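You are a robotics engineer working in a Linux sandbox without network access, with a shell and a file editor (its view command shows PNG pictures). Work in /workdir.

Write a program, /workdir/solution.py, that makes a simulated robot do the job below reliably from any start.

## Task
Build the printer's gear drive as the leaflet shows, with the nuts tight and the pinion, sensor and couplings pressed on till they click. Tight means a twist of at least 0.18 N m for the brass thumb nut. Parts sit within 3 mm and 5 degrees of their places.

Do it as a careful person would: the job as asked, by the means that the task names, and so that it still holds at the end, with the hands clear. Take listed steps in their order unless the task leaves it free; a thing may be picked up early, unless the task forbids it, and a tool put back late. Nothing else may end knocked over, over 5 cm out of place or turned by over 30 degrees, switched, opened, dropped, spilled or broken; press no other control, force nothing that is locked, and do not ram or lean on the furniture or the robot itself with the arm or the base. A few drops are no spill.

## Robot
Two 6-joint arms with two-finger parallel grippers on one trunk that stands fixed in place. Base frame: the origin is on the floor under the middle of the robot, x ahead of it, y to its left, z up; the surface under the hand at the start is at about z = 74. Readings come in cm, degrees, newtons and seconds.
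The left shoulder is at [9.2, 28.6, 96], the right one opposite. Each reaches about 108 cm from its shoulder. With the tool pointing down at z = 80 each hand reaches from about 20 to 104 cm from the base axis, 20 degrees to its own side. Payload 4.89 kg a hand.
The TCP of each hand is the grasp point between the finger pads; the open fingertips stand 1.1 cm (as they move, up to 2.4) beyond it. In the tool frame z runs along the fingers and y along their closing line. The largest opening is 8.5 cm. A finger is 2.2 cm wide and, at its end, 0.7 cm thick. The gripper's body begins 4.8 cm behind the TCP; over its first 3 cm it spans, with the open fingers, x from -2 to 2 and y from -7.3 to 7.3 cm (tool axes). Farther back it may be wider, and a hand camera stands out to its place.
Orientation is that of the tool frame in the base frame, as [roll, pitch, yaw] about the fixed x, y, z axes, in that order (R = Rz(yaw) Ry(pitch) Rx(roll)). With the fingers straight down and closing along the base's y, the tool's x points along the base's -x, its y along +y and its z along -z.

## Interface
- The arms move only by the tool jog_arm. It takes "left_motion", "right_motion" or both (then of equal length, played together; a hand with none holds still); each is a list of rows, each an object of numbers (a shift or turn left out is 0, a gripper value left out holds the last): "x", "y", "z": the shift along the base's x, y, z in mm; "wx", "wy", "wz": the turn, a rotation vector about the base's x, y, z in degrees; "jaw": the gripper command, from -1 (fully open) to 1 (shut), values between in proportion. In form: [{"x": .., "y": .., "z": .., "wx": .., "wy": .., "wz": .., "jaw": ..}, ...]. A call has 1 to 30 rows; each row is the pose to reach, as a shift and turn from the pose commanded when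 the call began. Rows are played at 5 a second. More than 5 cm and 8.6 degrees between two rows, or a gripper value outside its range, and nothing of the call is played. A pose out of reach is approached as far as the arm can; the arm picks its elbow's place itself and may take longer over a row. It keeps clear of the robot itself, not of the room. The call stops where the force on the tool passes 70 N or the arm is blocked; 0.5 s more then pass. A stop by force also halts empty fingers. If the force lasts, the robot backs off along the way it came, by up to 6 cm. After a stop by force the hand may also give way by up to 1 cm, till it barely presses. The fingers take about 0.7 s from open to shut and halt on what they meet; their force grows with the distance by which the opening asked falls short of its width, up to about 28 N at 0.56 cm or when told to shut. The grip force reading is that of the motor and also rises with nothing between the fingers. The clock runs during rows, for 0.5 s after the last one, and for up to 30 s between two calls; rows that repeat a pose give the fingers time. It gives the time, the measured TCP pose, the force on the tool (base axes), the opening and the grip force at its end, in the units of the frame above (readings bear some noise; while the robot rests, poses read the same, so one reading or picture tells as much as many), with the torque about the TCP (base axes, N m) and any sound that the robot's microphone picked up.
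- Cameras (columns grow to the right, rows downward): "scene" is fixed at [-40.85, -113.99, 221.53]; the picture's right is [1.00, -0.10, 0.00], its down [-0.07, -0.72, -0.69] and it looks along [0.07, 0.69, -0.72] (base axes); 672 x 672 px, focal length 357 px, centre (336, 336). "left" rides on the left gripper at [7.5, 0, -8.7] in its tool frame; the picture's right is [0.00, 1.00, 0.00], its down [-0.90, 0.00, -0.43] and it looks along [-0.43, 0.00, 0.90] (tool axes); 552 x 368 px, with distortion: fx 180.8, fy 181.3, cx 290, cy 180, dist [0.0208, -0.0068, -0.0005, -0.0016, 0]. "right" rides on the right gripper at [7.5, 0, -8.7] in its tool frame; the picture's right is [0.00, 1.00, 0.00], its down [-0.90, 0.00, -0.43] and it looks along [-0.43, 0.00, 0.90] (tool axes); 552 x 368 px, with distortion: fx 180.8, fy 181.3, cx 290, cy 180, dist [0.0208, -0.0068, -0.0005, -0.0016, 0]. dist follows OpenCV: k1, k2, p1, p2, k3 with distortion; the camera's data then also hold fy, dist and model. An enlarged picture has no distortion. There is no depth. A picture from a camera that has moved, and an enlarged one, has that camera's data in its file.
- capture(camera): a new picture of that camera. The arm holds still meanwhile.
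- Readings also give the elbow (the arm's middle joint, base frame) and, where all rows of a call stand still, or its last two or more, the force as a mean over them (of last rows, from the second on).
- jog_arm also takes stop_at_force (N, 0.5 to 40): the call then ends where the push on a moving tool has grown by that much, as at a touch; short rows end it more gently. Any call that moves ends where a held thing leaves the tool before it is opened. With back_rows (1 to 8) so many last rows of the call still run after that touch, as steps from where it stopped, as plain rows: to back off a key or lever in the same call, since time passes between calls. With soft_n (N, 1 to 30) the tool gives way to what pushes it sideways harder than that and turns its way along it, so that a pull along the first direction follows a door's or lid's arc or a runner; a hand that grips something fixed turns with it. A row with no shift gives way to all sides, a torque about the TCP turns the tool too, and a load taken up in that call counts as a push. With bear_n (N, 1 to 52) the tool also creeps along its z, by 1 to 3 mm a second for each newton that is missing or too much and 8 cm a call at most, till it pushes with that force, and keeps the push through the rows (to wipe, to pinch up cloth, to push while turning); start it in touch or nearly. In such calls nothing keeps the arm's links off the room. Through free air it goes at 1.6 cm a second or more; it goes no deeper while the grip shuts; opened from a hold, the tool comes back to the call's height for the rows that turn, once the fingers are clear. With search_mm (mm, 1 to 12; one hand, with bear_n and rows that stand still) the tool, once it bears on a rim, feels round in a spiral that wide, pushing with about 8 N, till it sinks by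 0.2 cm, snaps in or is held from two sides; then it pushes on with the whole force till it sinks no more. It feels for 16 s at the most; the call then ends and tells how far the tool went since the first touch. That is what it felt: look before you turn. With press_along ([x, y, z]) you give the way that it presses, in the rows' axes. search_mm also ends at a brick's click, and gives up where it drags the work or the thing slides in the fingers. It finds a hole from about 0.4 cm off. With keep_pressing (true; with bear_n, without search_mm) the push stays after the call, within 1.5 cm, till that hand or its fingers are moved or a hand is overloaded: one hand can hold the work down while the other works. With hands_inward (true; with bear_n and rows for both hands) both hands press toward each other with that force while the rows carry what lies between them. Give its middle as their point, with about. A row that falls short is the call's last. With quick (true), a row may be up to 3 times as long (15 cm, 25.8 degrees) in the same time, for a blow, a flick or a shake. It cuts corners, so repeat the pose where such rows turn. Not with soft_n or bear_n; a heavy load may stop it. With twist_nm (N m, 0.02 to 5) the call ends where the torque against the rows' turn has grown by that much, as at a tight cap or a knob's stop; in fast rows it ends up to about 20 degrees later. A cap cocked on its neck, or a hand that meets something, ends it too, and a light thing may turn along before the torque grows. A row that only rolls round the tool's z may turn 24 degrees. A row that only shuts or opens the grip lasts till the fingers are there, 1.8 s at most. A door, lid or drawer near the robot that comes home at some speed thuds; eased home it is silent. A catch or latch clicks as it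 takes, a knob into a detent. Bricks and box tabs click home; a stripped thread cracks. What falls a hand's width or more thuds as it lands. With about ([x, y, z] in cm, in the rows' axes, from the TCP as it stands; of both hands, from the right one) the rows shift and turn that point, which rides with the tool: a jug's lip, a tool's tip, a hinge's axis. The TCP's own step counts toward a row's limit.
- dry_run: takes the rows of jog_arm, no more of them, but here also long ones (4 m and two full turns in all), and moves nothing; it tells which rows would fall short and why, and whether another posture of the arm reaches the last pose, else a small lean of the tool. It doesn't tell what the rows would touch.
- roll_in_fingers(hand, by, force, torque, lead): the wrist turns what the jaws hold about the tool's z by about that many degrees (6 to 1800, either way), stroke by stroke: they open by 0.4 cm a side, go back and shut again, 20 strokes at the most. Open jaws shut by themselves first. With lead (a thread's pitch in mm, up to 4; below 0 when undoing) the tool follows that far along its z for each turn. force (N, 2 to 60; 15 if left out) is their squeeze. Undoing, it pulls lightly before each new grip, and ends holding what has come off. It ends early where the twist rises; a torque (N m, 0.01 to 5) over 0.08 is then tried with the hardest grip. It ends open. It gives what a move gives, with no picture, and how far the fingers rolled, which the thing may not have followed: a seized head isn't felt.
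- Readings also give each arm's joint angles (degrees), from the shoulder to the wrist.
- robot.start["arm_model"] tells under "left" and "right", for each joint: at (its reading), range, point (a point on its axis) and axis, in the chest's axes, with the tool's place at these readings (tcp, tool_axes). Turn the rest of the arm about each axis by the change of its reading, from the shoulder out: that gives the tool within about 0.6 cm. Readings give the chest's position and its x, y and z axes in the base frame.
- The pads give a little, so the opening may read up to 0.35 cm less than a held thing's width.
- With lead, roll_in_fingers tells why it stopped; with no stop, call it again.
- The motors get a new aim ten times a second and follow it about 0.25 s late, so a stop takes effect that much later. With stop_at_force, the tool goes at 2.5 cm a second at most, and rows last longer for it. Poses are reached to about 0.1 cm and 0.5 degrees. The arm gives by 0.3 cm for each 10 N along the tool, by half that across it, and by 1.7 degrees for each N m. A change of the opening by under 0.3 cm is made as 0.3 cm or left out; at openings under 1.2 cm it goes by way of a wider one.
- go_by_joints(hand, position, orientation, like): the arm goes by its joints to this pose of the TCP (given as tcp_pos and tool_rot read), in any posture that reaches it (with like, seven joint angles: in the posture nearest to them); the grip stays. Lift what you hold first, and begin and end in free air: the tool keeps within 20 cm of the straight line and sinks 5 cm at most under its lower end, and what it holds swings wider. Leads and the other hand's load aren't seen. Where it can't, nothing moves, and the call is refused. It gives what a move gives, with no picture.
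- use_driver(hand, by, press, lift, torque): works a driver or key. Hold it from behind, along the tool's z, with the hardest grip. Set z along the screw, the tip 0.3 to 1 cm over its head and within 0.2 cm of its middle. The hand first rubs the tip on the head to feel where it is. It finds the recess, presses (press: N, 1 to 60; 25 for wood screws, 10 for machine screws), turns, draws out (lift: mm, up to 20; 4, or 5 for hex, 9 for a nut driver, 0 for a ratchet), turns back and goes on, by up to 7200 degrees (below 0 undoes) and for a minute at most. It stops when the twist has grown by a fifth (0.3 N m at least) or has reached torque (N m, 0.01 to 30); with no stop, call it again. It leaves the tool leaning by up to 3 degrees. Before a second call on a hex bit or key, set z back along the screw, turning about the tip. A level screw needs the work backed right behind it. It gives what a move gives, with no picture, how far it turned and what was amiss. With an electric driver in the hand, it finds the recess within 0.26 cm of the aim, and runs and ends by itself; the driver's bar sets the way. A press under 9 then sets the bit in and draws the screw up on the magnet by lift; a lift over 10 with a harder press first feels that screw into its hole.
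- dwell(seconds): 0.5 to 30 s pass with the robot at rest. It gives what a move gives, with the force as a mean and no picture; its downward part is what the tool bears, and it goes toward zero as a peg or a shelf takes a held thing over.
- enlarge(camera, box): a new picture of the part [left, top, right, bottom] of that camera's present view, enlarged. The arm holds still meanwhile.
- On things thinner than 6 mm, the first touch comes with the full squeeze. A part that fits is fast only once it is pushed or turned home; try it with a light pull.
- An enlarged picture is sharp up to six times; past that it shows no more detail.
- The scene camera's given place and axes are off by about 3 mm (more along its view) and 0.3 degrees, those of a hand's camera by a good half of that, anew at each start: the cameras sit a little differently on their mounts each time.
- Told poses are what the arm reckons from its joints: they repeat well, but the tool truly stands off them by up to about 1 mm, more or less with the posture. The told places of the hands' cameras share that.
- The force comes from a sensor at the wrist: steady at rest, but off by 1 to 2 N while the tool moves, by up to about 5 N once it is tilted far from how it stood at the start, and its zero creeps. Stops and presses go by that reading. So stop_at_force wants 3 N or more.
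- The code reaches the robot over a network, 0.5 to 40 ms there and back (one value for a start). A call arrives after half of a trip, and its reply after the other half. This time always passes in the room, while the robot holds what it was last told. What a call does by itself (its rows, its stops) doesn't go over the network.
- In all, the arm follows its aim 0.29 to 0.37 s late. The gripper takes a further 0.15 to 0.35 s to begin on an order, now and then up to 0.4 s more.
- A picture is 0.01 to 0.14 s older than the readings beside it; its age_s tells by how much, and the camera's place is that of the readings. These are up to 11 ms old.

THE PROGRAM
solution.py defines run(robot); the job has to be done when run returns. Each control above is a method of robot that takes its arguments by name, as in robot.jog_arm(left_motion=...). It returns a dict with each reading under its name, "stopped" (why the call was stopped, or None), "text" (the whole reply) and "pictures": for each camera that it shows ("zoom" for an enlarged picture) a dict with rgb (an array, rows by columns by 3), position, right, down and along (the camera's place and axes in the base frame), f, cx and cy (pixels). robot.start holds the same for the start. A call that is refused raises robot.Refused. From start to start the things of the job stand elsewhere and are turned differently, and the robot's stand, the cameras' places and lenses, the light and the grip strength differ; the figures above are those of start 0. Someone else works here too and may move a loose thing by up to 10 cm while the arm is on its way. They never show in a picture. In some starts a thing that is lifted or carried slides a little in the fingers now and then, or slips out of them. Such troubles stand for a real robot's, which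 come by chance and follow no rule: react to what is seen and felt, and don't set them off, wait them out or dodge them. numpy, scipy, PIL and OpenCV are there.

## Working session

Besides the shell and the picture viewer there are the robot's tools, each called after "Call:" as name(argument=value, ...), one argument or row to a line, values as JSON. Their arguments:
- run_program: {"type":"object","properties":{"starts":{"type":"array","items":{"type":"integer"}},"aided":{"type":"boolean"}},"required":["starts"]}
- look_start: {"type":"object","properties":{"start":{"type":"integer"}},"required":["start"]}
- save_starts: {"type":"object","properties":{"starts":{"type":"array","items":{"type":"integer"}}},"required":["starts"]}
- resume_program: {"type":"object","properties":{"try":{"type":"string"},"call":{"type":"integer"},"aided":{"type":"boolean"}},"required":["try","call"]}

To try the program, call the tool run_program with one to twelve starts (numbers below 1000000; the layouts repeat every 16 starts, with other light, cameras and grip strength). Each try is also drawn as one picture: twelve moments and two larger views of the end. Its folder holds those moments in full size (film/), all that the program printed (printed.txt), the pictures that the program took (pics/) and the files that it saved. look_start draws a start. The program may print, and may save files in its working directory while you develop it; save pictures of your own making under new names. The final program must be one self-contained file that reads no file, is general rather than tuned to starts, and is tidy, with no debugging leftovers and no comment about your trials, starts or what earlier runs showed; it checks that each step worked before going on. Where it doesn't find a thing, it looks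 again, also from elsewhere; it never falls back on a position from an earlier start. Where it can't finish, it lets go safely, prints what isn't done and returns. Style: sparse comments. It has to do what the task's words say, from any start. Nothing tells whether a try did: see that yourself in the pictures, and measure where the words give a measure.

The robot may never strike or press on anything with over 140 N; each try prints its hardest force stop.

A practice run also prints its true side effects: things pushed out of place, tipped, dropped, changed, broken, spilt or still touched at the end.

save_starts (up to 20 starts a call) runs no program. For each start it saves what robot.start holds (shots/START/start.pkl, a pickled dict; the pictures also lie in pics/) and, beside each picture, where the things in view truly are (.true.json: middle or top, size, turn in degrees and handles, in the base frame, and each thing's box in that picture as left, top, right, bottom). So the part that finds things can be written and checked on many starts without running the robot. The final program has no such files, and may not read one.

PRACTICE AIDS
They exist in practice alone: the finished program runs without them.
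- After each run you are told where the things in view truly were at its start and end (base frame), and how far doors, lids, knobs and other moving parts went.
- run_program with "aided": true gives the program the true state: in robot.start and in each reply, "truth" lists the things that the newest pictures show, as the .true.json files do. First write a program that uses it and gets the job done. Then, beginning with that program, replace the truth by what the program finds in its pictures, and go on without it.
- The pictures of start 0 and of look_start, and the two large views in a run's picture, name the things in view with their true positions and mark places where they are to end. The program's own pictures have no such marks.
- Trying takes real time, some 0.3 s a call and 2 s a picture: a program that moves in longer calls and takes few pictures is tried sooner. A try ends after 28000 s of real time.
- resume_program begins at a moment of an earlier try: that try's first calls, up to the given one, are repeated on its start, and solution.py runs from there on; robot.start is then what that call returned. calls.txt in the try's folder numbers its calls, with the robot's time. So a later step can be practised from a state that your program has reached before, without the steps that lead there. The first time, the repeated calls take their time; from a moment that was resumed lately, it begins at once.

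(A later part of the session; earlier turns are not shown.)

```bash
cd /workdir && cat src/e_scene.py
```

```text
FRAME_SEEN, SURE = 0.38, 0.66
UNDER_PLATE = Block(-6.8, 6.8, -12, 12, -0.95, -0.4)


def find_sheets(views, colour, z, half_x, half_y, turns, backed=False):
    """The likeliest poses of a rectangle of this colour with something else round it, from a map of the top."""
    cell = 0.5
    xs, ys = np.arange(35, 130, cell), np.arange(-75, 75, cell)
    points = np.stack(np.meshgrid(xs, ys, [z], indexing="ij"), -1)[:, :, 0]
    votes, count = np.zeros((2,) + points.shape[:2], np.float32)
    for view in views:
        value = view.mask(colour) - 1.0 * view.mask("wood") - 0.5 * (view.mask("board") & (colour != "board"))
        shown = ~view.paint(view.covers, 0.3)
        pixels = view.project(points).astype(np.float32)
        votes += cv2.remap((value * shown).astype(np.float32), pixels, None, cv2.INTER_LINEAR)
        count += cv2.remap(shown.astype(np.float32), pixels, None, cv2.INTER_LINEAR)
    votes /= np.maximum(count, 1)
    steps = np.arange(-48, 49) * cell
    grid = np.stack(np.meshgrid(steps, steps, [0], indexing="ij"), -1)[:, :, 0]
    found = []
    for degrees in turns:
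        x, y, _ = np.moveaxis(grid @ turn(Z, degrees), 2, 0)
        out = np.maximum(abs(x) - half_x, abs(y) - half_y)
        kernel = (np.clip(-2 * out / cell, -1, 1) * (out < 2) * ~(backed & (x > half_x))).astype(np.float32)
        worth = cv2.filter2D(votes, -1, kernel / abs(kernel).sum(), borderType=cv2.BORDER_CONSTANT)
        for _ in range(2):
            _, best, _, (j, i) = cv2.minMaxLoc(worth)
            found.append((best, pose(turn(Z, degrees), points[i, j])))
            cv2.circle(worth, (j, i), int(half_y / cell), -1, -1)
    found.sort(key=lambda f: -f[0])
    return [(worth, T) for i, (worth, T) in enumerate(found)
            if all(np.linalg.norm(T[:3, 3] - other[:3, 3]) > half_y for _, other in found[:i])][:2]


def fit_sheet(shapes, T, views, turns, rise=0.6):
    """The shape and turn that suit the pictures best, with the score."""
    views = [view for view in views if view.inside(view.project(apply(T, shapes[0].corners[:8])), 0).any()]
    leeway = (0.05, 0.05, 5, 1, 1, rise)
    slab = fit(Body(Shape(shapes[0].solids[:1], gap=0.5), T), views, leeway, (0.8, 0.6, 0.4, 0.3, 0.2, 0.14))
    options = [fit(Body(shape, slab.T @ pose(turn(Z, degrees))), views, leeway, FINE[:3]) for shape in shapes for degrees in turns]
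    return max(((edge_score(body, views, spread=0.1) if views else 0, body) for body in options), key=lambda o: o[0])


def at_height(body, z):
    return Body(body.shape, shifted(body.T, Z * (z - body.T[2, 3])))


def stencil(body, view, zoom):
    """The body's coloured outline as a small picture, its top face counting double, and that picture's corner."""
    outlines = [view.project(apply(body.T, solid.corners())) * zoom for solid in body.shape.coloured.solids]
    low = np.floor(np.concatenate(outlines).min(0))
    picture = np.zeros((np.concatenate(outlines).max(0) - low + 2).astype(int)[::-1], np.float32)
    shiny = body.shape.name == "sleeve"
    for pixels in outlines:
        cv2.fillConvexPoly(picture, cv2.convexHull(((pixels - low) * 16).astype(np.int32)), 0.5 if shiny else 1, shift=4)
    if shiny and body.axis @ unit(view.eye - body.middle) > 0.5:
        cv2.fillConvexPoly(picture, ((outlines[0][len(outlines[0]) // 2:] - low) * 16).astype(np.int32), 1.5, shift=4)
    return picture, low


def overlap(body, view, evidence):
    """The share of the body's outline that has its colour, and how much of that colour it explains."""
    picture, low = stencil(body, view, 1.0)
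    shown = cv2.warpAffine(evidence, np.c_[np.eye(2), -low], picture.shape[::-1]) * picture
    return np.maximum(shown, 0).sum() / picture.sum(), np.maximum(shown, 0.2 * shown).sum()


def shadowless(view, evidence, kind):
    """The evidence without what is too light, on the plate, for a dark part."""
    return np.where(view.plate & (evidence != 0) & (view.light > min(kind.shade[1], 0.4 * kind.shade[1] - 0.15)), np.float32(-1), evidence)


def polish(body, views, covers=(), leeway=(20, 20, 20, 0.6, 0.6, 0.4), axes=np.eye(3), margin=0.02):
    """The best fit from starts round this pose, as a part with its score."""
    def tried(T, spreads):
        moved = fit(Body(body.shape, T), views, leeway, spreads, covers, axes)
        return Part(moved, edge_score(moved, views, covers))

    best = max(tried(body.T, COARSE), tried(body.T, FINE), key=lambda part: part.score)
    tilt = 2 if body.shape.radius > 5 else 14
    for _ in range(3):
        if best.score > 0.85:
            break
        pivot = apply(best.T, body.shape.centre)
        steps = [np.r_[np.radians(tilt) * axis @ best.T[:3, :3].T, 0, 0, 0] for axis in circle(6)]
        steps += [np.r_[0, 0, 0, way] for way in [*0.3 * circle(4), *np.outer((-0.5, 0.5, 1.0), unit(views[0].eye - pivot))]]
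        other = max((tried(nudged(best.T, step, pivot), COARSE[2:]) for step in steps), key=lambda part: part.score)
        if other.score < best.score + margin:
            break
        best = other
    return best


def settle(part, views, covers, floor):
    """The part set square on its floor, if the pictures allow that."""
    R, up = part.T[:3, :3], part.T[2, :3]
    square = abs(up) < 0.14
    if not (square[2] or square[:2].all()):
        return part
    step = np.radians(rotvec(swing(R @ np.where(square, 0, up), Z)))
    body = Body(part.shape, nudged(part.T, np.r_[step, 0, 0, 0], part.middle))
    drop = floor - body.corners()[:, 2].min()
    resting = abs(drop) < 0.4 and (abs(up[2]) > 0.9 or not any(getattr(solid, "teeth", False) for solid in part.shape.solids))
    body.T = shifted(body.T, Z * drop * resting)
    body = fit(body, views, (0.01, 0.01, 5, 0.3, 0.3, 0.002 if resting else 0.2), FINE, covers)
    score = edge_score(body, views, covers)
    return Part(body, score) if score > part.score - 0.08 else part


class Part(Body):
    def __init__(self, body, score=1.0):
        super().__init__(body.shape, body.T)
        self.kind, self.score = body.shape, score


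class Scene:
    """What is known to stand on the table."""

    def __init__(self):
        self.frame, self.leaflet = None, None
        self.boards, self.loose, self.mounted = [], [], []

    def find_frame(self, views):
        """Looks for the plate anywhere in the views; tells how well it was seen."""
        sheets = find_sheets(views, "grey", PLATE, 7.2, 12.5, range(-90, 90, 4))
        found = [fit_sheet([FRAME], T, views, (0, 180)) for worth, T in sheets if worth > 0.4]
        score, frame = max(found, key=lambda option: option[0], default=(0, None))
        return score, frame and at_height(frame, PLATE)

    def find_fixtures(self, views):
        sheets = find_sheets(views, "board", TABLE + 0.6, 12.5, 13.5, range(-90, 90, 4))
        self.boards = [fit_sheet(BOARDS, T, views, (0, 180), 0.1)[1] for worth, T in sheets if worth > 0.4]
        worth, T = find_sheets(views, "grey", TABLE, 1.0, 21, range(-30, 31), backed=True)[0]
        if worth > 0.4:
            self.leaflet = Body(LEAFLET, T @ pose(turn(Y, LEAFLET_LEAN), -X))

    def fixtures(self):
        return [self.frame, Body(FEET, self.frame.T)] + self.boards + [self.leaflet] * bool(self.leaflet)

    def bodies(self, but=None):
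        return [body for body in self.fixtures() + self.loose + self.mounted if body is not but]

    def floor(self, point):
        """The height of the table or of the board at this point."""
        return TABLE + 0.6 * any(BOARD.distance(apply(inv(board.T), [point]) * [1, 1, 0])[0] < 0.1 for board in self.boards)

    def floors(self, view, pixel, kind):
        """The heights on which a part seen at this pixel may rest."""
        point = view.ground(pixel, TABLE + 1)
        if (abs(apply(inv(self.frame.T), point))[:2] > (37, 58)).any():
            return []
        is_cover, covered = kind.name == "cover", any(part.kind.name == "cover" for part in self.mounted)
        heights = sorted({self.floor(point + way) + 0.8 * is_cover for way in circle(4)})
        if FRAME.solids[0].distance(apply(inv(self.frame.T), view.ground([pixel], PLATE + 2)) * [1, 1, 0])[0] < 1.5 + 3 * is_cover:
            heights += [PLATE + z for z in ((1.4, 2.8, 4.3) if is_cover else (COVER_TOP,) if covered else (0, 1.3, 2.5))]
        return heights

    def sunk(self, body):
        """Whether a part in this pose would be inside the table, the plate or a fitted part."""
        skin = apply(body.T, body.shape.skin)
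        return (skin[:, 2].min() < TABLE - 0.6 or UNDER_PLATE.distance(apply(inv(self.frame.T), skin)).min() < 0
                or any(part.distance(skin).min() < -0.38 for part in self.mounted))

    def classify(self, view):
        view.classify([(board, BOARD_TONE) for board in self.boards] + [(self.frame, PLATE_TONE)] * bool(self.frame))
        view.plate = view.paint([self.frame] * bool(self.frame))

    def covers(self, view, body):
        """The bodies that may hide some of this one."""
        ray = unit(view.eye - body.middle)
        return [other for other in [self.frame] + self.loose + self.mounted
                if other is not body and getattr(other.shape, "name", "") != "cover"
                and np.linalg.norm(np.cross(other.middle - body.middle, ray)) < other.shape.radius + body.shape.radius]

    def evidence(self, view, colour):
        """1 where the colour shows and nothing known explains it, -1 where it doesn't show, 0 where that is open."""
        parts, grey = self.loose + self.mounted, colour == "grey"
        solid = [part for part in parts if part.kind.name != "cover"]
        alike = [part for part in parts if part.kind.colour == colour]
        shows, other = view.mask(colour), view.paint(view.covers + [self.leaflet] * bool(self.leaflet), 0.2)
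        value = np.where(shows, 1.0, -1.0).astype(np.float32)
        value[view.paint(solid + [self.frame] * grey) & ~shows] = 0
        value[other | view.paint(parts + [self.frame] if grey else alike, 0.2)] = 0
        if grey:
            pins = Body(Shape(FRAME.solids[1:]), self.frame.T)
            bare = view.plate & shows & ~other & ~view.paint(solid + [pins], 0.15)
            value[bare] = np.where(view.light[bare] < -0.2, 1, -0.15)
        value[view.changed & shows & ~view.paint(view.covers + self.loose, 0.2)] = 1
        return value

    def guesses(self, view, evidence, blob, kind, floor, most):
        """The poses of a part on this floor whose outlines suit a patch of colour best."""
        pixel, middle = np.argwhere(blob).mean(0)[::-1], kind.coloured.middle
        radius = kind.coloured.radius * view.scale(view.ground(pixel, floor + 1))
        if not 0.25 < blob.sum() / radius ** 2 < 14:
            return []
        zoom = min(1.0, 14 / radius)
        reach = int(zoom * (2 * radius + 0.5 * np.sqrt(blob.sum())))
        origin = np.round(pixel * zoom) - reach
        patch = cv2.warpAffine(evidence, np.c_[np.eye(2) * zoom, -origin], (2 * reach, 2 * reach))
        found = []
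        for family in kind.attitudes:
            height = floor - (kind.corners @ family[0][2]).min() + middle @ family[0][2]
            tries = []
            for R in family:
                picture, low = stencil(Body(kind, pose(R, view.ground(pixel, height) - R @ middle)), view, zoom)
                if max(picture.shape) < 2 * reach:
                    _, gain, _, at = cv2.minMaxLoc(cv2.matchTemplate(patch, picture, cv2.TM_CCORR))
                    T = pose(R, view.ground(pixel + (origin + at - low) / zoom, height) - R @ middle)
                    tries.append((gain * kind.odds(R), T))
            tries.sort(key=lambda t: -t[0])
            found += tries[:4 if kind.name == "cover" else 2]
            found += [(gain, T) for gain, T in tries if T[:2, 2] @ tries[0][1][:2, 2] < 0][:most > 5]
        order = sorted(range(len(found)), key=lambda i: -found[i][0])[:most]
        return [Body(kind, T) for i, (gain, T) in enumerate(found) if gain > 0 and (i in order or T[2, 2] > 0.999 or abs(T[2, 2]) < 0.01)]

    def merit(self, part, view, evidence):
        fill, gain = overlap(part, view, evidence)
        return max(gain, 1.0) * part.score ** 3 * part.kind.odds(part.T[:3, :3]) * (fill > 0.3 or 0.1) * (0.05 if self.sunk(part) else 1)

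    def candidates(self, view, evidence, blob, kind, thorough):
        """Poses of a part that may explain a patch of colour, the best first."""
        found = []
        for floor in self.floors(view, np.argwhere(blob).mean(0)[::-1], kind):
            for body in self.guesses(view, evidence, blob, kind, floor, 30 if thorough else 5):
                covers = self.covers(view, body)
                body = fit(body, [view], (12, 12, 12, 0.5, 0.5, 0.3), COARSE[1:-2], covers)
                found.append(Part(body, edge_score(body, [view], covers, 0.05)))
        found.sort(key=lambda part: -self.merit(part, view, evidence))
        if thorough:
            found = [part for i, part in enumerate(found) if all(angle(part.axis, other.axis) > 20 for other in found[:i])]
            found = [polish(part, [view], self.covers(view, part)) for part in found[:4]]
        return sorted(found[:4], key=lambda part: -self.merit(part, view, evidence))

    def identify(self, view, evidence, blob, kinds, sought):
        """The part that best explains a patch of colour, or None."""
        def best_of(parts):
            parts = [part for part in parts if part.score > part.kind.least_score and overlap(part, view, maps[part.kind])[0] > 0.3]
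            return max(parts, key=lambda part: self.merit(part, view, maps[part.kind]) * (1 + (self.missing(part.kind) > 0)), default=None)

        shade = np.median(view.light[blob])
        maps = {kind: shadowless(view, evidence, kind) for kind in kinds
                if kind.shade[0] - 0.4 * (kind is sought) < shade < kind.shade[1] + 0.4 * (kind is sought)}
        best = best_of(part for kind in maps for part in self.candidates(view, maps[kind], blob, kind, False))
        if sought in maps and self.missing(sought) > 0 and not (best and best.score > SURE):
            best = best_of(self.candidates(view, maps[sought], blob, sought, True) + [best] * bool(best))
        return None if best is None or self.sunk(best) else best

    def scan(self, view, sought=None):
        """Checks the known loose parts in a picture, and looks in it for others, hardest for the kind sought."""
        self.classify(view)
        hidden = view.paint(view.covers, 0.3)
        for part in list(self.loose):
            pixels = view.project(apply(part.T, part.kind.coloured.corners))
            if view.inside(pixels).all() and not hidden[tuple(pixels.astype(int).T[::-1])].any():
                covers = self.covers(view, part)
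                moved = fit(part, [view], (4, 4, 4, 0.3, 0.3, 0.2), FINE[:3], covers)
                score = edge_score(moved, [view], covers, 0.05)
                if score < 0.8 * part.score:
                    self.loose.remove(part)
                elif score > part.score:
                    part.T, part.score = moved.T, score
        scale = view.scale(view.ground(view.size / 2, TABLE + 1))
        wanted = [kind for kind in KINDS.values() if sum(part.kind is kind for part in self.mounted) < kind.count]
        for colour in sorted({kind.colour for kind in wanted}, key=lambda colour: (colour == "grey", colour)):
            tried = np.zeros(view.labels.shape, bool)
            for _ in range(12):
                evidence = self.evidence(view, colour)
                smooth = cv2.GaussianBlur(((evidence > 0) & ~tried).astype(np.float32), (0, 0), 0.2 * scale)
                _, blobs, stats, _ = cv2.connectedComponentsWithStats((smooth > 0.5).astype(np.uint8))
                areas = stats[:, cv2.CC_STAT_AREA] / scale ** 2
                areas[0] = areas[areas > 90] = 0
                if areas.max() < 0.6:
                    break
                blob = blobs == areas.argmax()
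                part = self.identify(view, evidence, blob, [kind for kind in wanted if kind.colour == colour], sought)
                self.loose += [part] * bool(part)
                tried |= view.paint([part], 0.2) if part and (view.paint([part]) & blob).any() else blob
        view.blurs.clear()

    def examine(self, part, views):
        """The part as these close pictures show it, or None if it isn't there."""
        def merit(found):
            upended = len(views) == 1 and found.axis[2] * part.axis[2] < -0.9 and not kind.reversible
            return self.merit(found, view, evidence) * (0.15 if upended else 1)

        def at_best_depth(body):
            options = [fit(Body(kind, shifted(body.T, way * unit(eye - body.middle))), views, (12, 12, 12, 0.5, 0.5, 0.3), COARSE[:6], covers)
                       for eye in (view.eye, views[0].eye)[:len(views)] for way in (-1.4, -0.7, 0, 0.7, 1.4)]
            return max((Part(option, edge_score(option, views, covers, 0.07)) for option in options), key=merit)

        kind, view = part.kind, views[-1]
        self.loose = [other for other in self.loose if other is not part]
        self.scan(view)
        core = Body(kind.coloured, part.T)
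        twins = [other for other in self.loose if other.kind.colour == kind.colour
                 and min(core.distance(other.middle[None])[0], other.distance(core.middle[None])[0]) < 0.5 + 2 * (kind.name == "cover")]
        self.loose = [other for other in self.loose if other not in twins]
        covers, evidence = self.covers(view, part), shadowless(view, self.evidence(view, kind.colour), kind)
        starts = [other for other in twins if other.kind is kind] + [part]
        if abs(part.axis[2]) > 0.95 and kind.name in ("pinion", "coupling", "nut", "sensor"):
            starts.append(Body(kind, part.T @ kind.flip))
        best = max((polish(start, views, covers) for start in starts), key=merit)
        if best.score < SURE:
            blob = view.paint([core], 0.4) & (evidence > 0)
            starts = [best] + (self.candidates(view, evidence, blob, kind, True) if blob.any() else [])
            best = max([best] + [polish(at_best_depth(start), views, covers) for start in starts], key=merit)
        best = settle(best, views, covers, self.floor(best.middle))
        there = (min(edge_score(best, [one], covers) for one in views) > max(kind.least_score, 0.7 * best.score)
                 and overlap(best, view, view.mask(kind.colour).astype(np.float32))[0] > 0.25)
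        self.loose += [best] if there else twins
        return best if there else None

    def shows(self, part, view):
        covers = self.covers(view, part)[1:]
        return edge_score(fit(part, [view], (1, 1, 1, 0.03, 0.03, 0.1), FINE, covers), [view], covers)

    def sketch(self, view, covers):
        """The edges of the frame and of the parts on it that show in a view, as one body. The cover is clear."""
        opaque = [self.frame] + [Body(part.kind.coloured, part.T) for part in self.mounted]
        edges = np.concatenate([np.c_[body.edges(view.eye, opaque[:i] + opaque[i + 1:] + list(covers))]
                                for i, body in enumerate([self.frame] + self.mounted)])
        edges = edges[view.inside(view.project(edges[:, :3]), -20)]
        return Body(Shape([], [edges[::1 + len(edges) // 1200]]), np.eye(4)) if len(edges) else None

    def track_frame(self, view, covers=()):
        """Follows a small shift of the frame; tells how well the picture shows it."""
        def tried(T, spreads):
            moved = fit(Body(drawn.shape, T), [view], (0.01, 0.01, 1, 0.4, 0.4, 0.005), spreads)
            return Part(moved, edge_score(moved, [view]))

        drawn = self.sketch(view, covers)
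        if not drawn:
            return 0
        best = max(tried(drawn.T, COARSE[1:]), tried(drawn.T, FINE), key=lambda found: found.score)
        for way in (0.9, 0.5, 0.25) * int(best.score < 0.5 or np.linalg.norm(best.middle - drawn.middle) > 0.1):
            starts = [nudged(best.T, np.r_[0, 0, 0.03 * way * (-1) ** i, way * side], best.middle) for i, side in enumerate(circle(8))]
            other = max((tried(T, COARSE[1:]) for T in starts), key=lambda found: found.score)
            best = other if other.score > best.score + 0.01 else best
        if best.score > FRAME_SEEN:
            self.move_frame(Body(FRAME, best.T @ self.frame.T))
        return best.score

    def move_frame(self, frame):
        change = frame.T @ inv(self.frame.T)
        self.frame = frame
        for part in self.mounted:
            part.T = change @ part.T

    def missing(self, kind):
        return kind.count - sum(part.kind is kind for part in self.loose + self.mounted)
```

```bash
cd /workdir && cat src/g_build.py
```

```text
ATTEMPTS = 10
OPEN, NUT_WIDTH = 8.5, 2.6
Overview = namedtuple("Overview", "hand T view frame")


class Retry(Exception):
    """This go at a part failed, and the part has to be looked for anew."""


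class Stuck(Exception):
    """The job can't go on."""


def tips_at(points, width, leans=(0,)):
    """Tool poses of every turn with the fingertips at one of these points."""
    turns = [pose(turn(axis, lean)) @ SPINS @ pose(DOWN) for lean in leans for axis in circle(8 if lean else 1)]
    return np.concatenate([pose(p=point) @ backed(np.concatenate(turns), tip_reach(width)) for point in points])


class Builder:
    def __init__(self, robot):
        self.robot, self.scene = robot, Scene()
        self.left, self.right = self.hands = Hand(robot, "left"), Hand(robot, "right")
        self.hand, self.overview = None, None
        self.load, self.rel, self.held_width = None, None, 0.0
        self.last_seen = {}

    # Moving

    def obstacles(self, but=None):
        return Obstacles(self.scene.bodies(but) if self.scene.frame else [])

    def park(self, hand):
        home = pose(DOWN, (48, hand.sign * 52, 105))
        for _ in range(3):
            if hand.move(*route(hand, home, hand.width, self.obstacles())):
                return
            hand.move(shifted(hand.T, (-6, 0, 3)))
        raise Stuck(f"the {hand.side} arm can't get out of the way")

    def use(self, hand):
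        if self.hand not in (hand, None):
            self.park(self.hand)
        self.hand = hand

    def travel(self, goal, width=None):
        load = apply(self.rel, self.load.skin) if self.load else None
        size = self.held_width if self.load else max(self.hand.width, width or 0)
        clear = self.hand.move(*route(self.hand, goal, size, self.obstacles(), load), width=width, step=2.5 if self.load else 4)
        self.check_load()
        if not clear:
            raise Retry("the arm was stopped on its way")

    def approach(self, poses, width, part=None, hands=None):
        """Brings a hand to just short of whichever of these poses it takes best, and tells that pose."""
        obstacles, options = self.obstacles(part), []
        for hand in hands or self.hands:
            costs = hand.strain(poses, 3) + (tilt(poses) / 10) ** 2 + turned(poses, hand.T) / 100 + (hand is not self.hand)
            options.append((hand, *cheapest(costs, lambda i: obstacles.crowding(hand, poses[i], width, wanted=0.8))))
        hand, i, _ = min(options, key=lambda option: option[2])
        if i is None:
            raise Retry("the place can't be reached")
        self.use(hand)
        self.travel(backed(poses[i], 3.5), width and width + JAW_GAP)
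        return poses[i]

    def check_load(self):
        if self.load and self.hand.width < self.held_width - 0.45:
            self.last_seen[self.load], self.load = self.hand.T[:3, 3] * [1, 1, 0] + Z * (TABLE + 1), None
            raise Retry("it slipped out of the fingers")

    # Looking

    def inspect(self, point, span, distance, hand=None, width=OPEN, **wishes):
        """A picture of the point from above, by the given hand or by the one that gets there best."""
        obstacles = self.obstacles()
        options = [(one, *viewpoint(one, point, distance, obstacles, **wishes)) for one in ([hand] if hand else self.hands)]
        hand, T, _ = min(options, key=lambda option: option[2] + 0.6 * (option[0] is not self.hand))
        if T is None:
            raise Retry("the place can't be looked at")
        self.use(hand)
        self.travel(T, width)
        return hand.look(point, span)

    def survey(self, hand, height):
        self.use(hand)
        views = []
        for x, y in ((62, 45), (90, 45), (90, 15), (62, 15)):
            self.travel(pose(DOWN, (min(84, x + 5), y * hand.sign, height)), OPEN)
            views.append(hand.look(np.array([x, y * hand.sign, TABLE]), height - 69))
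            self.scene.classify(views[-1])
        return views

    def locate_frame(self, view):
        scene = self.scene
        if scene.track_frame(view) > FRAME_SEEN:
            return
        view = self.inspect(scene.frame.T[:3, 3], 36, 34, self.hand, yaws=range(-30, 31, 15))
        if scene.track_frame(view) < FRAME_SEEN:
            scene.classify(view)
            score, frame = scene.find_frame([view])
            if score > FRAME_SEEN:
                scene.move_frame(frame)
                scene.track_frame(view)

    def oversee(self):
        """A picture of the whole frame, which is kept to show later what has fallen on it."""
        view = self.inspect(self.scene.frame.T[:3, 3] + Z, 25, 25, self.hand, yaws=(-15, 0, 15))
        hand, T = self.hand, self.hand.T
        self.locate_frame(view)
        return Overview(hand, T, view, self.scene.frame.T)

    def review(self, kind):
        """Looks for what has come to lie on and round the frame since the last step."""
        then = self.overview
        self.use(then.hand)
        self.travel(then.T, OPEN)
        view = then.hand.look(then.frame[:3, 3] + Z, 25)
        self.locate_frame(view)
        view.compare(then.view, then.frame @ inv(self.scene.frame.T))
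        self.scene.scan(view, kind)

    def calibrate(self, hand, views, first):
        """Measures the hand's height on the plate and its camera's place on the frame, and corrects its earlier views."""
        scene = self.scene
        close = [self.inspect(scene.frame.T[:3, 3], 22, 24, hand, yaws=(yaw - 15, yaw, yaw + 15)) for yaw in (-75, 0, 75)]
        score, rough = fit_sheet([FRAME], scene.frame.T, close[1:2], (0,))
        if score < 0.5:
            raise Retry("the frame isn't where it was seen")
        spots = [(x, y, 1.2) for x, y in ((-5.8, 5), (-5.8, -6), (5.8, 5), (5.8, -7), (-4, 11), (4, -0.8))]
        T = self.approach(tips_at(apply(scene.frame.T, spots), 0), 0, hands=[hand])
        hand.move(T, step=1.5)
        hand.move(shifted(T, -Z * 2.2), step=0.15, stop_at_force=3)
        offset = Z * (PLATE + tip_reach(0) - hand.T[2, 3])
        hand.move(shifted(T, Z * 5), step=2)
        if abs(offset[2]) > 0.5:
            raise Retry("the plate wasn't felt")
        for view in close:
            view.T = shifted(view.T, offset)
        seen, twist = calibrate(at_height(rough, PLATE), close)
        if first:
            scene.frame = seen
        gap = scene.frame.T[:3, 3] - seen.T[:3, 3]
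        offset += gap * (np.linalg.norm(gap) < 0.4)
        hand.offset, hand.mount, hand.T = hand.offset + offset, hand.mount @ twist, shifted(hand.T, offset)
        for view in views:
            view.T = shifted(view.T @ twist, offset)

    def prepare(self):
        scene = self.scene
        self.park(self.left)
        for height in (102, 110, 106):
            try:
                right, left = self.survey(self.right, height), self.survey(self.left, height)
                score, frame = max(scene.find_frame(left), scene.find_frame(right), key=lambda found: found[0])
                if score < 0.45:
                    raise Retry("the frame wasn't found")
                scene.frame = frame
                scene.find_fixtures(right + left)
                self.calibrate(self.left, left, True)
                self.calibrate(self.right, right, False)
                scene.find_fixtures(right + left)
                for view in left + right:
                    scene.scan(view)
                self.overview = self.oversee()
                return
            except Retry as why:
                print(f"Looking round: {why}")
        raise Stuck("the frame couldn't be made out")

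    def find(self, kind, attempt):
        """A loose part of this kind. While one is missing, the table is searched, beginning where one was last."""
        last = self.last_seen.get(kind, self.scene.frame.T[:3, 3])
        grid = [self.scene.frame.T[:3, 3] + [x, y, -2] for x in (-24, -6, 12) for y in (-48, -16, 16, 48)]
        for spot in [last] + sorted(grid, key=lambda spot: np.linalg.norm(spot - last)):
            if self.scene.missing(kind) <= 0:
                break
            try:
                yaws = range(60, 121, 15) if attempt % 3 == 2 else range(-30, 31, 15)
                self.scene.scan(self.inspect(spot, 26, 30, yaws=yaws), kind)
            except Retry:
                continue
        known = [part for part in self.scene.loose if part.kind is kind]
        if not known:
            raise Retry("it wasn't found")
        return max(known, key=lambda part: min(part.score, 0.7) + 0.1 * part.axis[2] + 0.5 * (part.middle[2] > PLATE)
                   + 0.2 * attempt * np.random.random())

    # Handling a part

    def seat(self, kind, place):
        return self.scene.frame.T @ pose(p=(*PLACES[place][:2], SEAT_HEIGHTS.get(kind.name, 0)))

    def pick(self, kind, place, attempt, done):
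        """Finds a part and takes it; tells where it is to be put."""
        def plan_for(part, staying=False):
            obstacles = self.obstacles(part)
            goals = [seat_goal(kind, self.seat(kind, place)), table_goal("stand", part, obstacles, 4 + 3 * done.count("stand"))]
            if part.axis[2] < 0.8:
                goals.append(table_goal("lay", part, obstacles, 7.7 + 4 * done.count("lay")))
            return plan_grasp(self.hands, self.hand, part, goals, obstacles, staying, 0.3 * attempt)

        def examined(part, views):
            self.last_seen[kind] = part.middle
            part = self.scene.examine(part, views)
            if not part:
                raise Retry("it isn't where it was seen")
            plan = plan_for(part, len(views) > 1)
            if not plan:
                raise Retry("it can't be gripped as it lies")
            return part, plan

        part = self.find(kind, attempt)
        plan, span, views = plan_for(part), max(12, 2.3 * kind.radius), []
        for tries in range(4):
            if not views or plan.hand is not self.hand:
                wishes = {"hand": plan.hand, "like": plan.T} if plan and (attempt < 2 or views) else {}
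                views = [self.inspect(part.middle, span, max(20, span), width=5, **wishes)]
                part, plan = examined(part, views)
            if plan.hand is self.hand or tries > 0:
                self.use(plan.hand)
                self.travel(backed(plan.T, 4.5), plan.width + JAW_GAP)
                part, plan = examined(part, views + [plan.hand.look(part.middle, span - 2)])
                if plan.hand is self.hand and turned(plan.T, self.hand.T) < 25:
                    break
        else:
            self.use(plan.hand)
            self.travel(backed(plan.T, 4.5), plan.width + JAW_GAP)
        self.take(part, plan)
        return plan.goal

    def take(self, part, plan):
        hand, kind = plan.hand, part.kind
        hand.move(backed(plan.T, 4.5), backed(plan.T, 2.8), width=plan.width + JAW_GAP)
        hand.move(plan.T, step=0.5, stop_at_force=6)
        if hand.at(plan.T):
            hand.grip(0)
        if abs(hand.width - plan.width) > 0.35:
            hand.grip(plan.width + JAW_GAP)
            hand.move(backed(plan.T, 4.5), step=1.5)
            raise Retry("the grip missed")
        self.scene.loose = [other for other in self.scene.loose if other is not part and (other.kind is not kind or kind.count > 1)]
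        self.load, self.rel, self.held_width = kind, plan.rel, hand.width
        way = way_out(hand, Part(Body(kind, hand.T @ plan.rel)), plan.width, self.obstacles())
        hand.move(*[hand.within_reach(shifted(hand.T, shift)) for shift in way], step=1.0)
        self.check_load()

    def put_pose(self, goal, staying=False):
        return put_pose(self.hand, self.load, self.rel, self.held_width, goal, self.obstacles(), 7, staying)[0]

    def see_load(self):
        """Measures how the part lies in the fingers; tells the picture."""
        hand, kind = self.hand, self.load
        held = Body(kind, hand.T @ self.rel)
        view = hand.look(held.middle - Z, max(12, 2.3 * kind.radius))
        self.check_load()
        held = polish(held, [view], (), (2, 8, 2, 0.12, 0.05, 0.25), hand.T[:3, :3], 0.09)
        if held.score > 0.35:
            self.rel = inv(hand.T) @ held.T
        view.covers.append(Body(kind.coloured, hand.T @ self.rel))
        return view

    def release(self):
        hand, part = self.hand, Part(Body(self.load, self.hand.T @ self.rel), 0.6)
        self.load, self.last_seen[part.kind] = None, part.middle
        self.scene.loose.append(part)
        hand.grip(self.held_width + JAW_GAP)
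        hand.move(backed(hand.T, 1.5), backed(hand.T, 4.5), step=1.5)
        return part

    def set_down(self, goal):
        T = self.put_pose(goal)
        if T is None:
            raise Retry("there's no way to set it down")
        self.travel(shifted(T, Z * 2.5))
        self.see_load()
        better = self.put_pose(goal, True)
        T = T if better is None else better
        self.hand.move(shifted(T, Z * 2.5), shifted(T, Z * 0.6), step=2)
        self.hand.move(shifted(T, -Z * 0.15), step=0.15, stop_at_force=3)
        self.check_load()
        self.release()

    def put_aside(self):
        """Leaves the hand empty and in free air."""
        if self.load:
            self.hand.move(shifted(self.hand.T, Z * 3), step=1.5)
            part = Body(self.load, self.hand.T @ self.rel)
            for lift, name in itertools.product((0, 0.6, 1.5), ("stand", "lay")):
                try:
                    return self.load and self.set_down(table_goal(name, part, self.obstacles(), lift=lift))
                except Retry:
                    continue
        if self.load:
            self.release()

    # Fitting a part

    def lower_on(self, kind, place):
        """Brings the held part over its pin and feels it on."""
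        def seat_pose(staying):
            T = self.put_pose(seat_goal(kind, self.seat(kind, place)), staying)
            if T is None:
                raise Retry("it can't be brought to its place as it is held")
            return T

        hand, rise = self.hand, PLACES[place][2] - SEAT_HEIGHTS.get(kind.name, 0)
        hand.clicked = False
        self.travel(shifted(seat_pose(False), Z * (rise + 1.0)))
        for _ in range(3):
            if self.scene.track_frame(self.see_load()) < 0.8 * FRAME_SEEN:
                raise Retry("the frame isn't where it was seen")
            T = seat_pose(True)
            hand.move(shifted(T, Z * (rise + 1.0)), shifted(T, Z * (rise + 0.25)), step=1.0)
            self.check_load()
            hand.jog([hand.T] * 3, bear_n=6, search_mm=4, press_along=[0, 0, -1])
            self.check_load()
            left = hand.T[2, 3] - T[2, 3]
            if -0.5 < left < (rise - 0.12 if kind.name in PRESSED else 0.85 if kind.name == "nut" else 0.3):
                return
            hand.move(shifted(hand.T, Z * (rise + 1.0 - left)), step=1.0)
        raise Retry("it didn't go on")

    def push_home(self, part, place):
        """Presses on the part's top with the shut fingertips."""
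        top = self.seat(part.kind, place)[:3, 3] + Z * part.kind.height
        T = self.approach(tips_at([top + Z], 0, (0, 6, 12, 18)), 0, part)
        self.hand.clicked = False
        self.hand.move(T, step=1.5)
        self.hand.press((8, 18, 26, 34, 40))
        self.hand.move(backed(T, 3.5), step=1.5)
        if not self.hand.clicked:
            raise Retry("it didn't click")

    def tighten(self, nut, place):
        def over_stud(z):
            return np.r_[self.seat(nut.kind, place)[:2, 3], z]

        T = self.approach(tips_at([over_stud(nut.T[2, 3] + 0.45)], NUT_WIDTH), NUT_WIDTH, nut)
        hand, lowest, tight = self.hand, PLATE + COVER_TOP + 0.4 + tip_reach(NUT_WIDTH), False
        for _ in range(8):
            self.scene.track_frame(hand.look(nut.middle, 16), [nut])
            T = pose(T[:3, :3], over_stud(np.clip(hand.T[2, 3], lowest, max(lowest, T[2, 3]))))
            hand.move(T, width=NUT_WIDTH + JAW_GAP, step=1.0)
            reply = hand.note(self.robot.roll_in_fingers(hand=hand.side, by=1800, force=20, torque=0.27, lead=1.0))
            if tight := "torque asked" in (reply["stopped"] or ""):
                break
        hand.move(shifted(hand.T, Z * 4.5), width=NUT_WIDTH + JAW_GAP, step=1.5)
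        if not tight:
            raise Stuck("a nut doesn't come tight")

    def verify(self, part, place, felt):
        """Enters the part as fitted, if it was felt to take hold or is seen in its place."""
        scene, seated = self.scene, Part(Body(part.kind, self.seat(part.kind, place)))
        scene.loose.remove(part)
        scene.mounted.append(seated)
        overview = self.oversee()
        if not (felt or scene.shows(seated, overview.view) > 0.42):
            scene.mounted.pop()
            raise Retry("it isn't seen in its place")
        self.overview = overview
        if sum(other.kind is part.kind for other in scene.mounted) == part.kind.count:
            scene.loose = [other for other in scene.loose if other.kind is not part.kind]

    def fit_part(self, kind, place, attempt):
        done = []
        while (goal := self.pick(kind, place, attempt, done)).name != "seat":
            self.set_down(goal)
            done.append(goal.name)
            if len(done) > 4:
                raise Retry("it can't be turned the right way up")
        self.lower_on(kind, place)
        if kind.name in PRESSED:
            self.hand.press((14, 19, 25))
        part = self.release()
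        if kind.name == "nut":
            self.tighten(part, place)
        elif kind.name in PRESSED and not self.hand.clicked:
            self.push_home(part, place)
        self.verify(part, place, kind.name in PRESSED + ("nut",))

    def mount(self, kind, place):
        before = len(self.scene.mounted)
        for attempt in range(ATTEMPTS):
            try:
                if attempt:
                    self.review(kind)
                self.fit_part(kind, place, attempt)
            except Retry as why:
                print(f"{kind.name} for {place}: {why}")
                self.put_aside()
            if len(self.scene.mounted) > before:
                return
        raise Stuck(f"the {kind.name} couldn't be fitted")


def run(robot):
    builder, steps = Builder(robot), list(STEPS)
    try:
        builder.prepare()
        while steps:
            builder.mount(KINDS[steps[0][0]], steps[0][1])
            steps.pop(0)
    except (Stuck, Retry, robot.Refused) as why:
        print(f"Stopped: {why}. Not done:", ", ".join(f"{name} ({place})" for name, place in steps))
        builder.put_aside()
    if builder.hand:
        builder.park(builder.hand)
```

```bash
cd /workdir/tmp && cat debug.py x3.py t30.py lg.sh && cat fake.py
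```

```text
import os, pickle, time, traceback
_log = open("log.txt", "w", buffering=1); _dump = open("states.pkl", "wb"); _T0 = time.time(); _B = []; _N = [0, 0.0]; LIMIT = [5400]
def say(*a): print(f"[{_N[0]} {_N[1]:.0f}s {time.time() - _T0:.0f}r]", *a, file=_log)
def _f(v, n=2): return np.round(np.asarray(v, float), n).tolist()
def _desc(p): return f"{p.shape.name} {_f(p.middle)} tilt {angle(p.axis, Z):.0f} sc {getattr(p, 'score', 0):.2f}"
class _Robot:
    def __init__(self, r): self.r, self.start, self.Refused = r, r.start, r.Refused
    def __getattr__(self, name):
        def call(**k):
            if time.time() - _T0 > LIMIT[0]: raise RuntimeError('time limit')
            rep = getattr(self.r, name)(**k); _N[0] += 1; _N[1] = rep.get("time_s", _N[1])
            side = "left" if "left_motion" in k or k.get("hand") == "left" else "right"
            extra = [l for l in rep["text"].split("\n") if not l.startswith(("left_", "right_", "chest", "time_s")) and "joints allow" not in l]
            opts = {a: b for a, b in k.items() if not a.endswith("_motion") and a != "press_along"}
            if name != "enlarge" and (extra or opts):
                say("    ", name, side, opts, _f(rep[side + "_tcp_pos"]), "F", _f(rep[side + "_force"], 1), "Tz", rep[side + "_torque"][2], "w", rep[side + "_width"], " | ".join(extra).replace("the commanded pose", "tcp")[:400])
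            return rep
        return call
def _wrap(owner, name, after=None, before=None):
    old = getattr(owner, name) if isinstance(owner, type) else owner[name]
    def new(*a, **k):
        if before: before(*a, **k)
        t = time.process_time()
        try: out = old(*a, **k)
        except (Retry, Stuck) as e:
            if not getattr(e, "said", 0): say("!!", name, e); e.said = 1
            raise
        if after: after(out, time.process_time() - t, *a, **k)
        return out
    setattr(owner, name, new) if isinstance(owner, type) else owner.__setitem__(name, new)
def _state(view, dt, hand, point, span):
    b = _B[0]; sc = b.scene; P = lambda ps: [(p.kind.name, p.T, p.score) for p in ps]
    pickle.dump(dict(n=_N[0], side=hand.side, tool=hand.T, width=hand.width, T=view.T, f=view.f, c=view.centre, point=point, span=span, frame=sc.frame and sc.frame.T, loose=P(sc.loose), mounted=P(sc.mounted),
                     boards=[(BOARDS.index(x.shape), x.T) for x in sc.boards], leaflet=sc.leaflet and sc.leaflet.T, load=b.load and b.load.name, rel=b.rel), _dump); _dump.flush()
_wrap(Hand, "look", _state)
_wrap(Builder, "__init__", lambda o, dt, b, r: _B.append(b))
_wrap(Builder, "prepare", lambda o, dt, b: say("prepared", _f(b.scene.frame.T[:3, 3]), [_f(h.offset) for h in b.hands], "missing", [(k.name, b.scene.missing(k)) for k in KINDS.values() if b.scene.missing(k)], f"cpu {dt:.0f}"))
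_wrap(Builder, "mount", None, lambda b, k, p: say("==", k.name, p))
_wrap(Scene, "examine", lambda o, dt, s, p, v: say("  examine", len(v), _desc(o) if o else "GONE " + _desc(p), f"cpu {dt:.1f}"))
_wrap(globals(), "plan_grasp", lambda o, dt, *a: say("  plan", o and (o.hand.side, o.goal.name, f"cost {o.cost:.2f} w {o.width} tilt {tilt(o.T):.0f} lean {tilt(inv(o.rel)):.0f} tip {_f(apply(inv(o.rel), Z * tip_reach(o.width)))}"), f"cpu {dt:.1f}"))
_rel = [None]
_wrap(Builder, "see_load", lambda o, dt, b: say("  load", f"w {b.held_width}", _f(apply(b.rel, b.load.middle) - apply(_rel[0], b.load.middle)), _f(rotvec(b.rel[:3, :3] @ _rel[0][:3, :3].T), 1)), lambda b: _rel.__setitem__(0, b.rel))
_wrap(Scene, "track_frame", lambda o, dt, s, *a: say("  frame", _f(s.frame.T[:2, 3]), _f(rotvec(s.frame.T[:3, :3])[2]), f"sc {o:.2f}"))
_wrap(Scene, "find_frame", lambda o, dt, s, *a: say("  find_frame", _f(o[0]), o[1] and _f(o[1].T[:3, 3])))
_wrap(Builder, "release", lambda o, dt, b: say("  released", _f(apply(inv(b.scene.frame.T), o.T[:3, 3])), f"tilt {angle(o.axis, Z):.0f}"))
def _shown(o, dt, b, part, place, felt):
    n = len(b.scene.mounted); v = b.overview.view; nxt = [Part(Body(KINDS[k], b.seat(KINDS[k], p))) for k, p in STEPS[n:n + 1]]
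    say("  verified", part.kind.name, _f(b.scene.shows(b.scene.mounted[-1], v)), "absent", [(q.kind.name, _f(b.scene.shows(q, v))) for q in nxt]); v.blurs.clear()
_wrap(Builder, "verify", _shown)
_wrap(Builder, "review", lambda o, dt, b, k: say("  review", [_desc(p) for p in b.scene.loose if np.linalg.norm(p.middle - b.scene.frame.T[:3, 3]) < 17], f"cpu {dt:.1f}"))
_wrap(Builder, "find", lambda o, dt, b, k, a: a and say("  found", _desc(o), "missing", b.scene.missing(k)))
for _n in ("pick", "lower_on", "push_home", "tighten", "set_down", "travel", "inspect", "approach", "calibrate", "fit_part"): _wrap(Builder, _n)
_run = run
def run(robot):
    try: _run(_Robot(robot))
    except Exception: say(traceback.format_exc()); print(traceback.format_exc()[-600:])
    import resource; say("end cpu", round(time.process_time()), "MB", resource.getrusage(0).ru_maxrss // 1024)

ATTEMPTS = 5
LIMIT[0] = 5400
_mount = Builder.mount
def _skip(b, k, p):
    try: _mount(b, k, p)
    except Stuck as e: print("SKIP", e); say("SKIP", e)
Builder.mount = _skip
_START = int(os.getcwd().split("start")[-1]); _rs = np.random.RandomState(_START); _dropped = set(); _lower = Builder.lower_on
def _drop(b, kind, place):
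    if _START in INJECT and (kind.name, place) not in _dropped and kind.name not in SPARE:
        _dropped.add((kind.name, place)); h = b.hand
        T = b.put_pose(seat_goal(kind, b.seat(kind, place)))
        if T is not None:
            way = (h.T - T)[:3, 3] * [1, 1, 0]; far = np.linalg.norm(way); way /= far
            T = shifted(T, Z * (5.7 - SEAT_HEIGHTS.get(kind.name, 0)) + way * _rs.uniform(0, 6))
            b.travel(h.within_reach(shifted(T, way * 5))); w = b.held_width; b.load, k = None, b.load
            h.jog([shifted(T, way * d) for d in (4, 2, 0, -2)], w + 1.2); h.move(shifted(h.T, Z * 4)); h.grip(0)
            b.load = k; say("  INJECTED", _f(apply(inv(b.scene.frame.T), h.T[:3, 3]))); b.check_load()
    return _lower(b, kind, place)
Builder.lower_on = _drop
INJECT, SPARE = (31, 48), ()
"""plan on recorded states: RUN:kind:n1[:n2]"""
from rv import *
import time,types
start=pickle.load(open(sorted(glob.glob('/workdir/shots/*/start.pkl'))[0],'rb'))
for a in sys.argv[1:]:
    r,k,*ns=a.split(':'); st=load_run(r if '_' in r else '015_start'+r); kind=KINDS[k]; s=at(st,int(ns[0])); sc=scene_of(s)
    b=Builder(types.SimpleNamespace(start=start)); b.scene=sc; b.hand=b.left if s['side']=='left' else b.right; b.hand.T=s['tool']
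    p=min([p for p in sc.loose if p.kind is kind],key=lambda p:np.linalg.norm(p.middle-s['point'])); vs=[]
    for n in ns: vs.append(view_of(at(st,int(n)))); p=p and sc.examine(p,vs)
    if not p: print(a,'gone'); continue
    sc.loose=[q for q in sc.loose if q is p or q.score>.55]
    ob=b.obstacles(p); t=time.time()
    place=k if k in PLACES else {'sensor':'tab','cover':'studs','coupling':'drum'}.get(k,'left stud')
    goals=[seat_goal(kind,b.seat(kind,place)),table_goal('stand',p,ob,4)]+[table_goal('lay',p,ob,7.7)]*int(p.axis[2]<.8)
    o=plan_grasp(b.hands,b.hand,p,goals,ob)
    print(a,np.round(p.middle,2),f't{angle(p.axis,Z):.0f} s{p.score:.2f}',o and (o.hand.side,o.goal.name,f"cost {o.cost:.2f} w {o.width} tilt {tilt(o.T):.0f} lean {tilt(inv(o.rel)):.0f} face {abs(o.rel[1,2])>.9}"),f'{time.time()-t:.1f}s')
    if o:
        o.hand.T=o.T; t=time.time(); print('    way',np.round(way_out(o.hand,p,o.width,ob),1).tolist(),f'{time.time()-t:.1f}s')
#!/bin/bash
# compact log
sed -e 's/the force on the tool changed by as much as was asked/FORCE/; s/; tcp now lies on the row.s line, as far along as the tool got//; s/; tcp is now the measured one//; s/it sank and bears again, or is held from two sides/SANK/; s/the \(left\|right\) tool went since the first touch:/went/; s/stopped in row [0-9]* (\(left\|right\) hand)://; s/ cpu [0-9.]*$//; s/ [0-9]*r\]/]/; s/  */ /g; s/jog_arm //; s/{.bear_n.: 6, .search_mm.: 4}/SEARCH/' /workdir/runs/$1/log.txt
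"""Offline logic test: perfect perception, kinematic robot."""
from dev import *
import time,sys
scenes=pickle.load(open('/workdir/tmp/scenes.pkl','rb'))
class Fake:
    class Refused(Exception): pass
    def __init__(self,s):
        self.start=pickle.load(open(f'/workdir/shots/{s}/start.pkl','rb')); self.r=dict(self.start); self.rows=0; self.worst=9
    def jog_arm(self,**k):
        side='left' if 'left_motion' in k else 'right'; rows=k[side+'_motion']; h=B.left if side=='left' else B.right
        assert 1<=len(rows)<=30; prev=np.zeros(6); Ts=[]
        for r in rows:
            v=np.array([r[a] for a in('x','y','z','wx','wy','wz')]); assert np.linalg.norm((v-prev)[:3])<=50
            R=Rotation.from_rotvec(v[3:],degrees=True); assert (R*Rotation.from_rotvec(prev[3:],degrees=True).inv()).magnitude()<np.radians(8.6); prev=v
            Ts.append(pose(R.as_matrix()@h.T[:3,:3],h.T[:3,3]+v[:3]/10))
        T=Ts[-1]; self.rows+=len(rows)+2.5
        if 'search_mm' in k: T=T.copy(); T[2,3]-=(T@B.rel)[2,3]-77-SEAT_HEIGHTS.get(B.load.name,0)-(2.7 if (T@B.rel)[2,2]<0 else 0)-(.1 if (T@B.rel)[2,2]<0 and B.load.name=='sleeve' else 0)
        g=B.obstacles().clearance(h,np.array(Ts),B.held_width if B.load else min(h.width,LASTW[0]))
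        if g.min()<0.0 and not PICKING[0]: print('      COLL',g.min().round(2),Ts[g.argmin()][:3,3])
        self.r[side+'_tcp_pos']=T[:3,3]; self.r[side+'_tool_rot']=Rotation.from_matrix(T[:3,:3]).as_euler('xyz',degrees=True)
        if 'jaw' in rows[-1]: self.r[side+'_width']=(1-rows[-1]['jaw'])*4.27 or LASTW[0]
        PICKING[0]='stop_at_force' in k or PICKING[0] and not B.load
        self.r['text']='heard: snap' if k.get('bear_n',0)>(25 if POKE else 10) else ''; self.r['stopped']=None; return dict(self.r)
    def roll_in_fingers(self,**k): return dict(self.r,stopped='torque asked')
LASTW=[1.2]; PICKING=[False]
_pg=plan_grasp
def plan_grasp(*a):
    t=time.time(); o=_pg(*a); p=a[2]
    if o: LASTW[0]=o.width
    if a[5] or not o:
        if not o or o.cost>2.6 or time.time()-t>1 or VERB: print('   ',p.kind.name,p.middle.round(1),round(angle(p.axis,Z)),o and (o.hand.side,o.goal.name,f"cost {o.cost:.2f} w {o.width} tilt {tilt(o.T):.0f} lean {tilt(inv(o.rel)):.0f} tip {apply(inv(o.rel), Z * tip_reach(o.width)).round(2)} gap {a[4].clearance(o.hand,o.T[None],o.width)[0]:.2f}"),round(time.time()-t,1))
    PICKING[0]=bool(a[5])
    return o
import dev; dev.plan_grasp=plan_grasp
Hand.look=lambda h,p,s:None
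Scene.examine=lambda s,p,v:p
Scene.scan=lambda s,v:None
Builder.see_load=lambda b:None
Scene.track_frame=lambda s,*a:1
Scene.shows=lambda s,*a:1
Scene.missing=lambda s,k:0
Builder.review=lambda b:None
POKE='-p' in sys.argv
VERB='-v' in sys.argv
for s in [int(a) for a in sys.argv[1:] if a[0]!='-'] or range(16):
    d=scenes[s]; rb=Fake(s); B=Builder(rb); sc=B.scene; t=time.time()
    sc.frame=Body(FRAME,d['frame']); sc.boards=[Body(BOARDS[i],T) for i,T in d['boards']]; sc.leaflet=d['leaflet'] is not None and Body(LEAFLET,d['leaflet'])
    sc.loose=[Part(Body(KINDS[n],T)) for n,T in d['loose']]
    B.park(B.left); B.park(B.right); print('layout',s)
    for n,p in STEPS:
        if not any(q.kind.name==n for q in sc.loose): print('    none',n); continue
        try: B.mount(KINDS[n],p)
        except Stuck as e: print('STUCK',e)
    print('  rows time',round(rb.rows/5),'cpu',round(time.time()-t))
```

```bash
cd /workdir/tmp && sed -i 's/^Scene.scan=lambda s,v:None/Scene.scan=lambda s,*v:None/; s/^Builder.review=lambda b:None/Builder.review=lambda b,k:None/' fake.py && (time python3 fake.py 0 10 2>&1 | cut -c1-190 | head -60); cat rv.py | head -60
```

```text
layout 0
    sensor [ 77.4 -35.1  74.9] 108 ('right', 'stand', 'cost 7.90 w 2.6 tilt 48 lean 60 tip [0.35 0.   1.24] gap 0.25') 0.1
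      COLL -0.0 [86.953 10.066 80.222]
      COLL -0.0 [86.953 10.066 80.972]
    pinion [ 82.3 -35.3  74.8] 95 ('right', 'lay', 'cost 12.31 w 1.5 tilt 10 lean 105 tip [0.08 0.   0.33] gap 0.07') 0.0
    pinion [65.2  0.8 74.7] 95 ('right', 'stand', 'cost 7.78 w 1.2 tilt 57 lean 38 tip [-0.43  0.    1.03] gap 0.20') 0.6
      COLL -0.0 [80.792  7.179 83.12 ]
      COLL -0.0 [80.792  7.179 83.87 ]
  rows time 553 cpu 24
layout 10
    sensor [ 78.4 -41.5  75.2] 90 ('right', 'stand', 'cost 7.88 w 2.6 tilt 30 lean 60 tip [0.35 0.   1.24] gap 0.31') 0.0
    pinion [ 79.2 -46.6  75.5] 92 ('right', 'stand', 'cost 8.55 w 1.2 tilt 41 lean 52 tip [0.31 0.   1.38] gap 0.21') 0.2
    idler [99.4 28.7 75.5] 21 ('left', 'stand', 'cost 5.94 w 1.2 tilt 18 lean 38 tip [0.46 0.   1.84] gap 0.75') 0.1
    main [86.4 23.2 75.9] 0 ('left', 'seat', 'cost 3.21 w 1.2 tilt 7 lean 7 tip [-0.55  0.    2.  ] gap 1.01') 0.2
    step [95.4 18.9 75.9] 0 ('left', 'stand', 'cost 6.26 w 1.2 tilt 13 lean 13 tip [0.1  0.   2.24] gap 1.96') 0.2
    bridge [75.9 36.  75.9] 0 ('left', 'seat', 'cost 3.77 w 1.2 tilt 13 lean 13 tip [0.1  0.   2.24] gap 1.96') 0.3
    fuser [82.3 38.  75.6] 50 ('left', 'seat', 'cost 3.07 w 1.2 tilt 44 lean 7 tip [0.05 0.   2.07] gap 0.71') 0.1
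      COLL -0.0 [85.834 -7.796 83.12 ]
      COLL -0.0 [85.834 -7.796 83.87 ]
    coupling [ 62.6 -32.6  74.8] 0 ('right', 'seat', 'cost 3.43 w 1.8 tilt 13 lean 13 tip [0.19 0.   0.52] gap 0.27') 0.4
  rows time 589 cpu 35
"""Run viewer. python3 rv.py RUN n1 n2 ... -> m0.png (n = call number in log; nearest look at or before)"""
from dev import *
import json
def load_run(name):
    d=glob.glob(f'/workdir/runs/{name}')[0]; out=[]
    with open(d+'/states.pkl','rb') as f:
        while True:
            try: out.append(pickle.load(f))
            except EOFError: break
    pics=sorted(glob.glob(d+'/pics/*_zoom.png'),key=lambda p:int(os.path.basename(p).split('_')[0]))
    for s,p in zip(out,pics): s['pic']=p
    if len(pics)!=len(out): print('count differs',len(pics),len(out))
    return out
def view_of(s):
    rgb=cv2.imread(s['pic'])[:,:,::-1].copy(); w=s['width']
    return View(dict(rgb=rgb,f=s['f'],cx=s['c'][0]+.5,cy=s['c'][1]+.5),s['T'],[Body(Shape(finger_blocks(w)+link_blocks(w)+PALM[:1]),s['tool'])])
def scene_of(s):
    sc=Scene(); sc.frame=s['frame'] is not None and Body(FRAME,s['frame']); sc.boards=[Body(BOARDS[i],T) for i,T in s['boards']]
    sc.leaflet=Body(LEAFLET,s['leaflet']) if s['leaflet'] is not None else None
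    sc.loose=[Part(Body(KINDS[n],T),c) for n,T,c in s['loose']]; sc.mounted=[Part(Body(KINDS[n],T),c) for n,T,c in s['mounted']]
    return sc
def at(states,n): return [s for s in states if s['n']<=n][-1]
if __name__=='__main__':
    st=load_run(sys.argv[1]); ims=[]; raw='-r' in sys.argv
    for n in [int(a) for a in sys.argv[2:] if a!='-r']:
        s=at(st,n); v=view_of(s); sc=scene_of(s)
        bodies=([sc.frame] if sc.frame else [])+sc.loose+sc.mounted+([Body(KINDS[s['load']],s['tool']@s['rel'])] if s['load'] else [])
        im=draw(v,[] if raw else bodies,1); k=min(1,640/im.shape[1])
        ims.append(label(cv2.resize(im,None,fx=k,fy=k,interpolation=cv2.INTER_AREA),f"{s['n']} {s['side']} {s['load']}"))
    sheet(ims,min(len(ims),2 if len(ims)<5 else 3),'m0.png')
real	0m59.138s
user	1m5.608s
sys	0m0.618s
```

```bash
cd /workdir/tmp && python3 t30.py 48:step:353 2>&1 | cut -c1-250; python3 rv.py 015_start48 353 2>&1 | tail -3
```

```text
48:step:353 [84.56  9.29 78.57] t122 s0.77 None 0.5s
```

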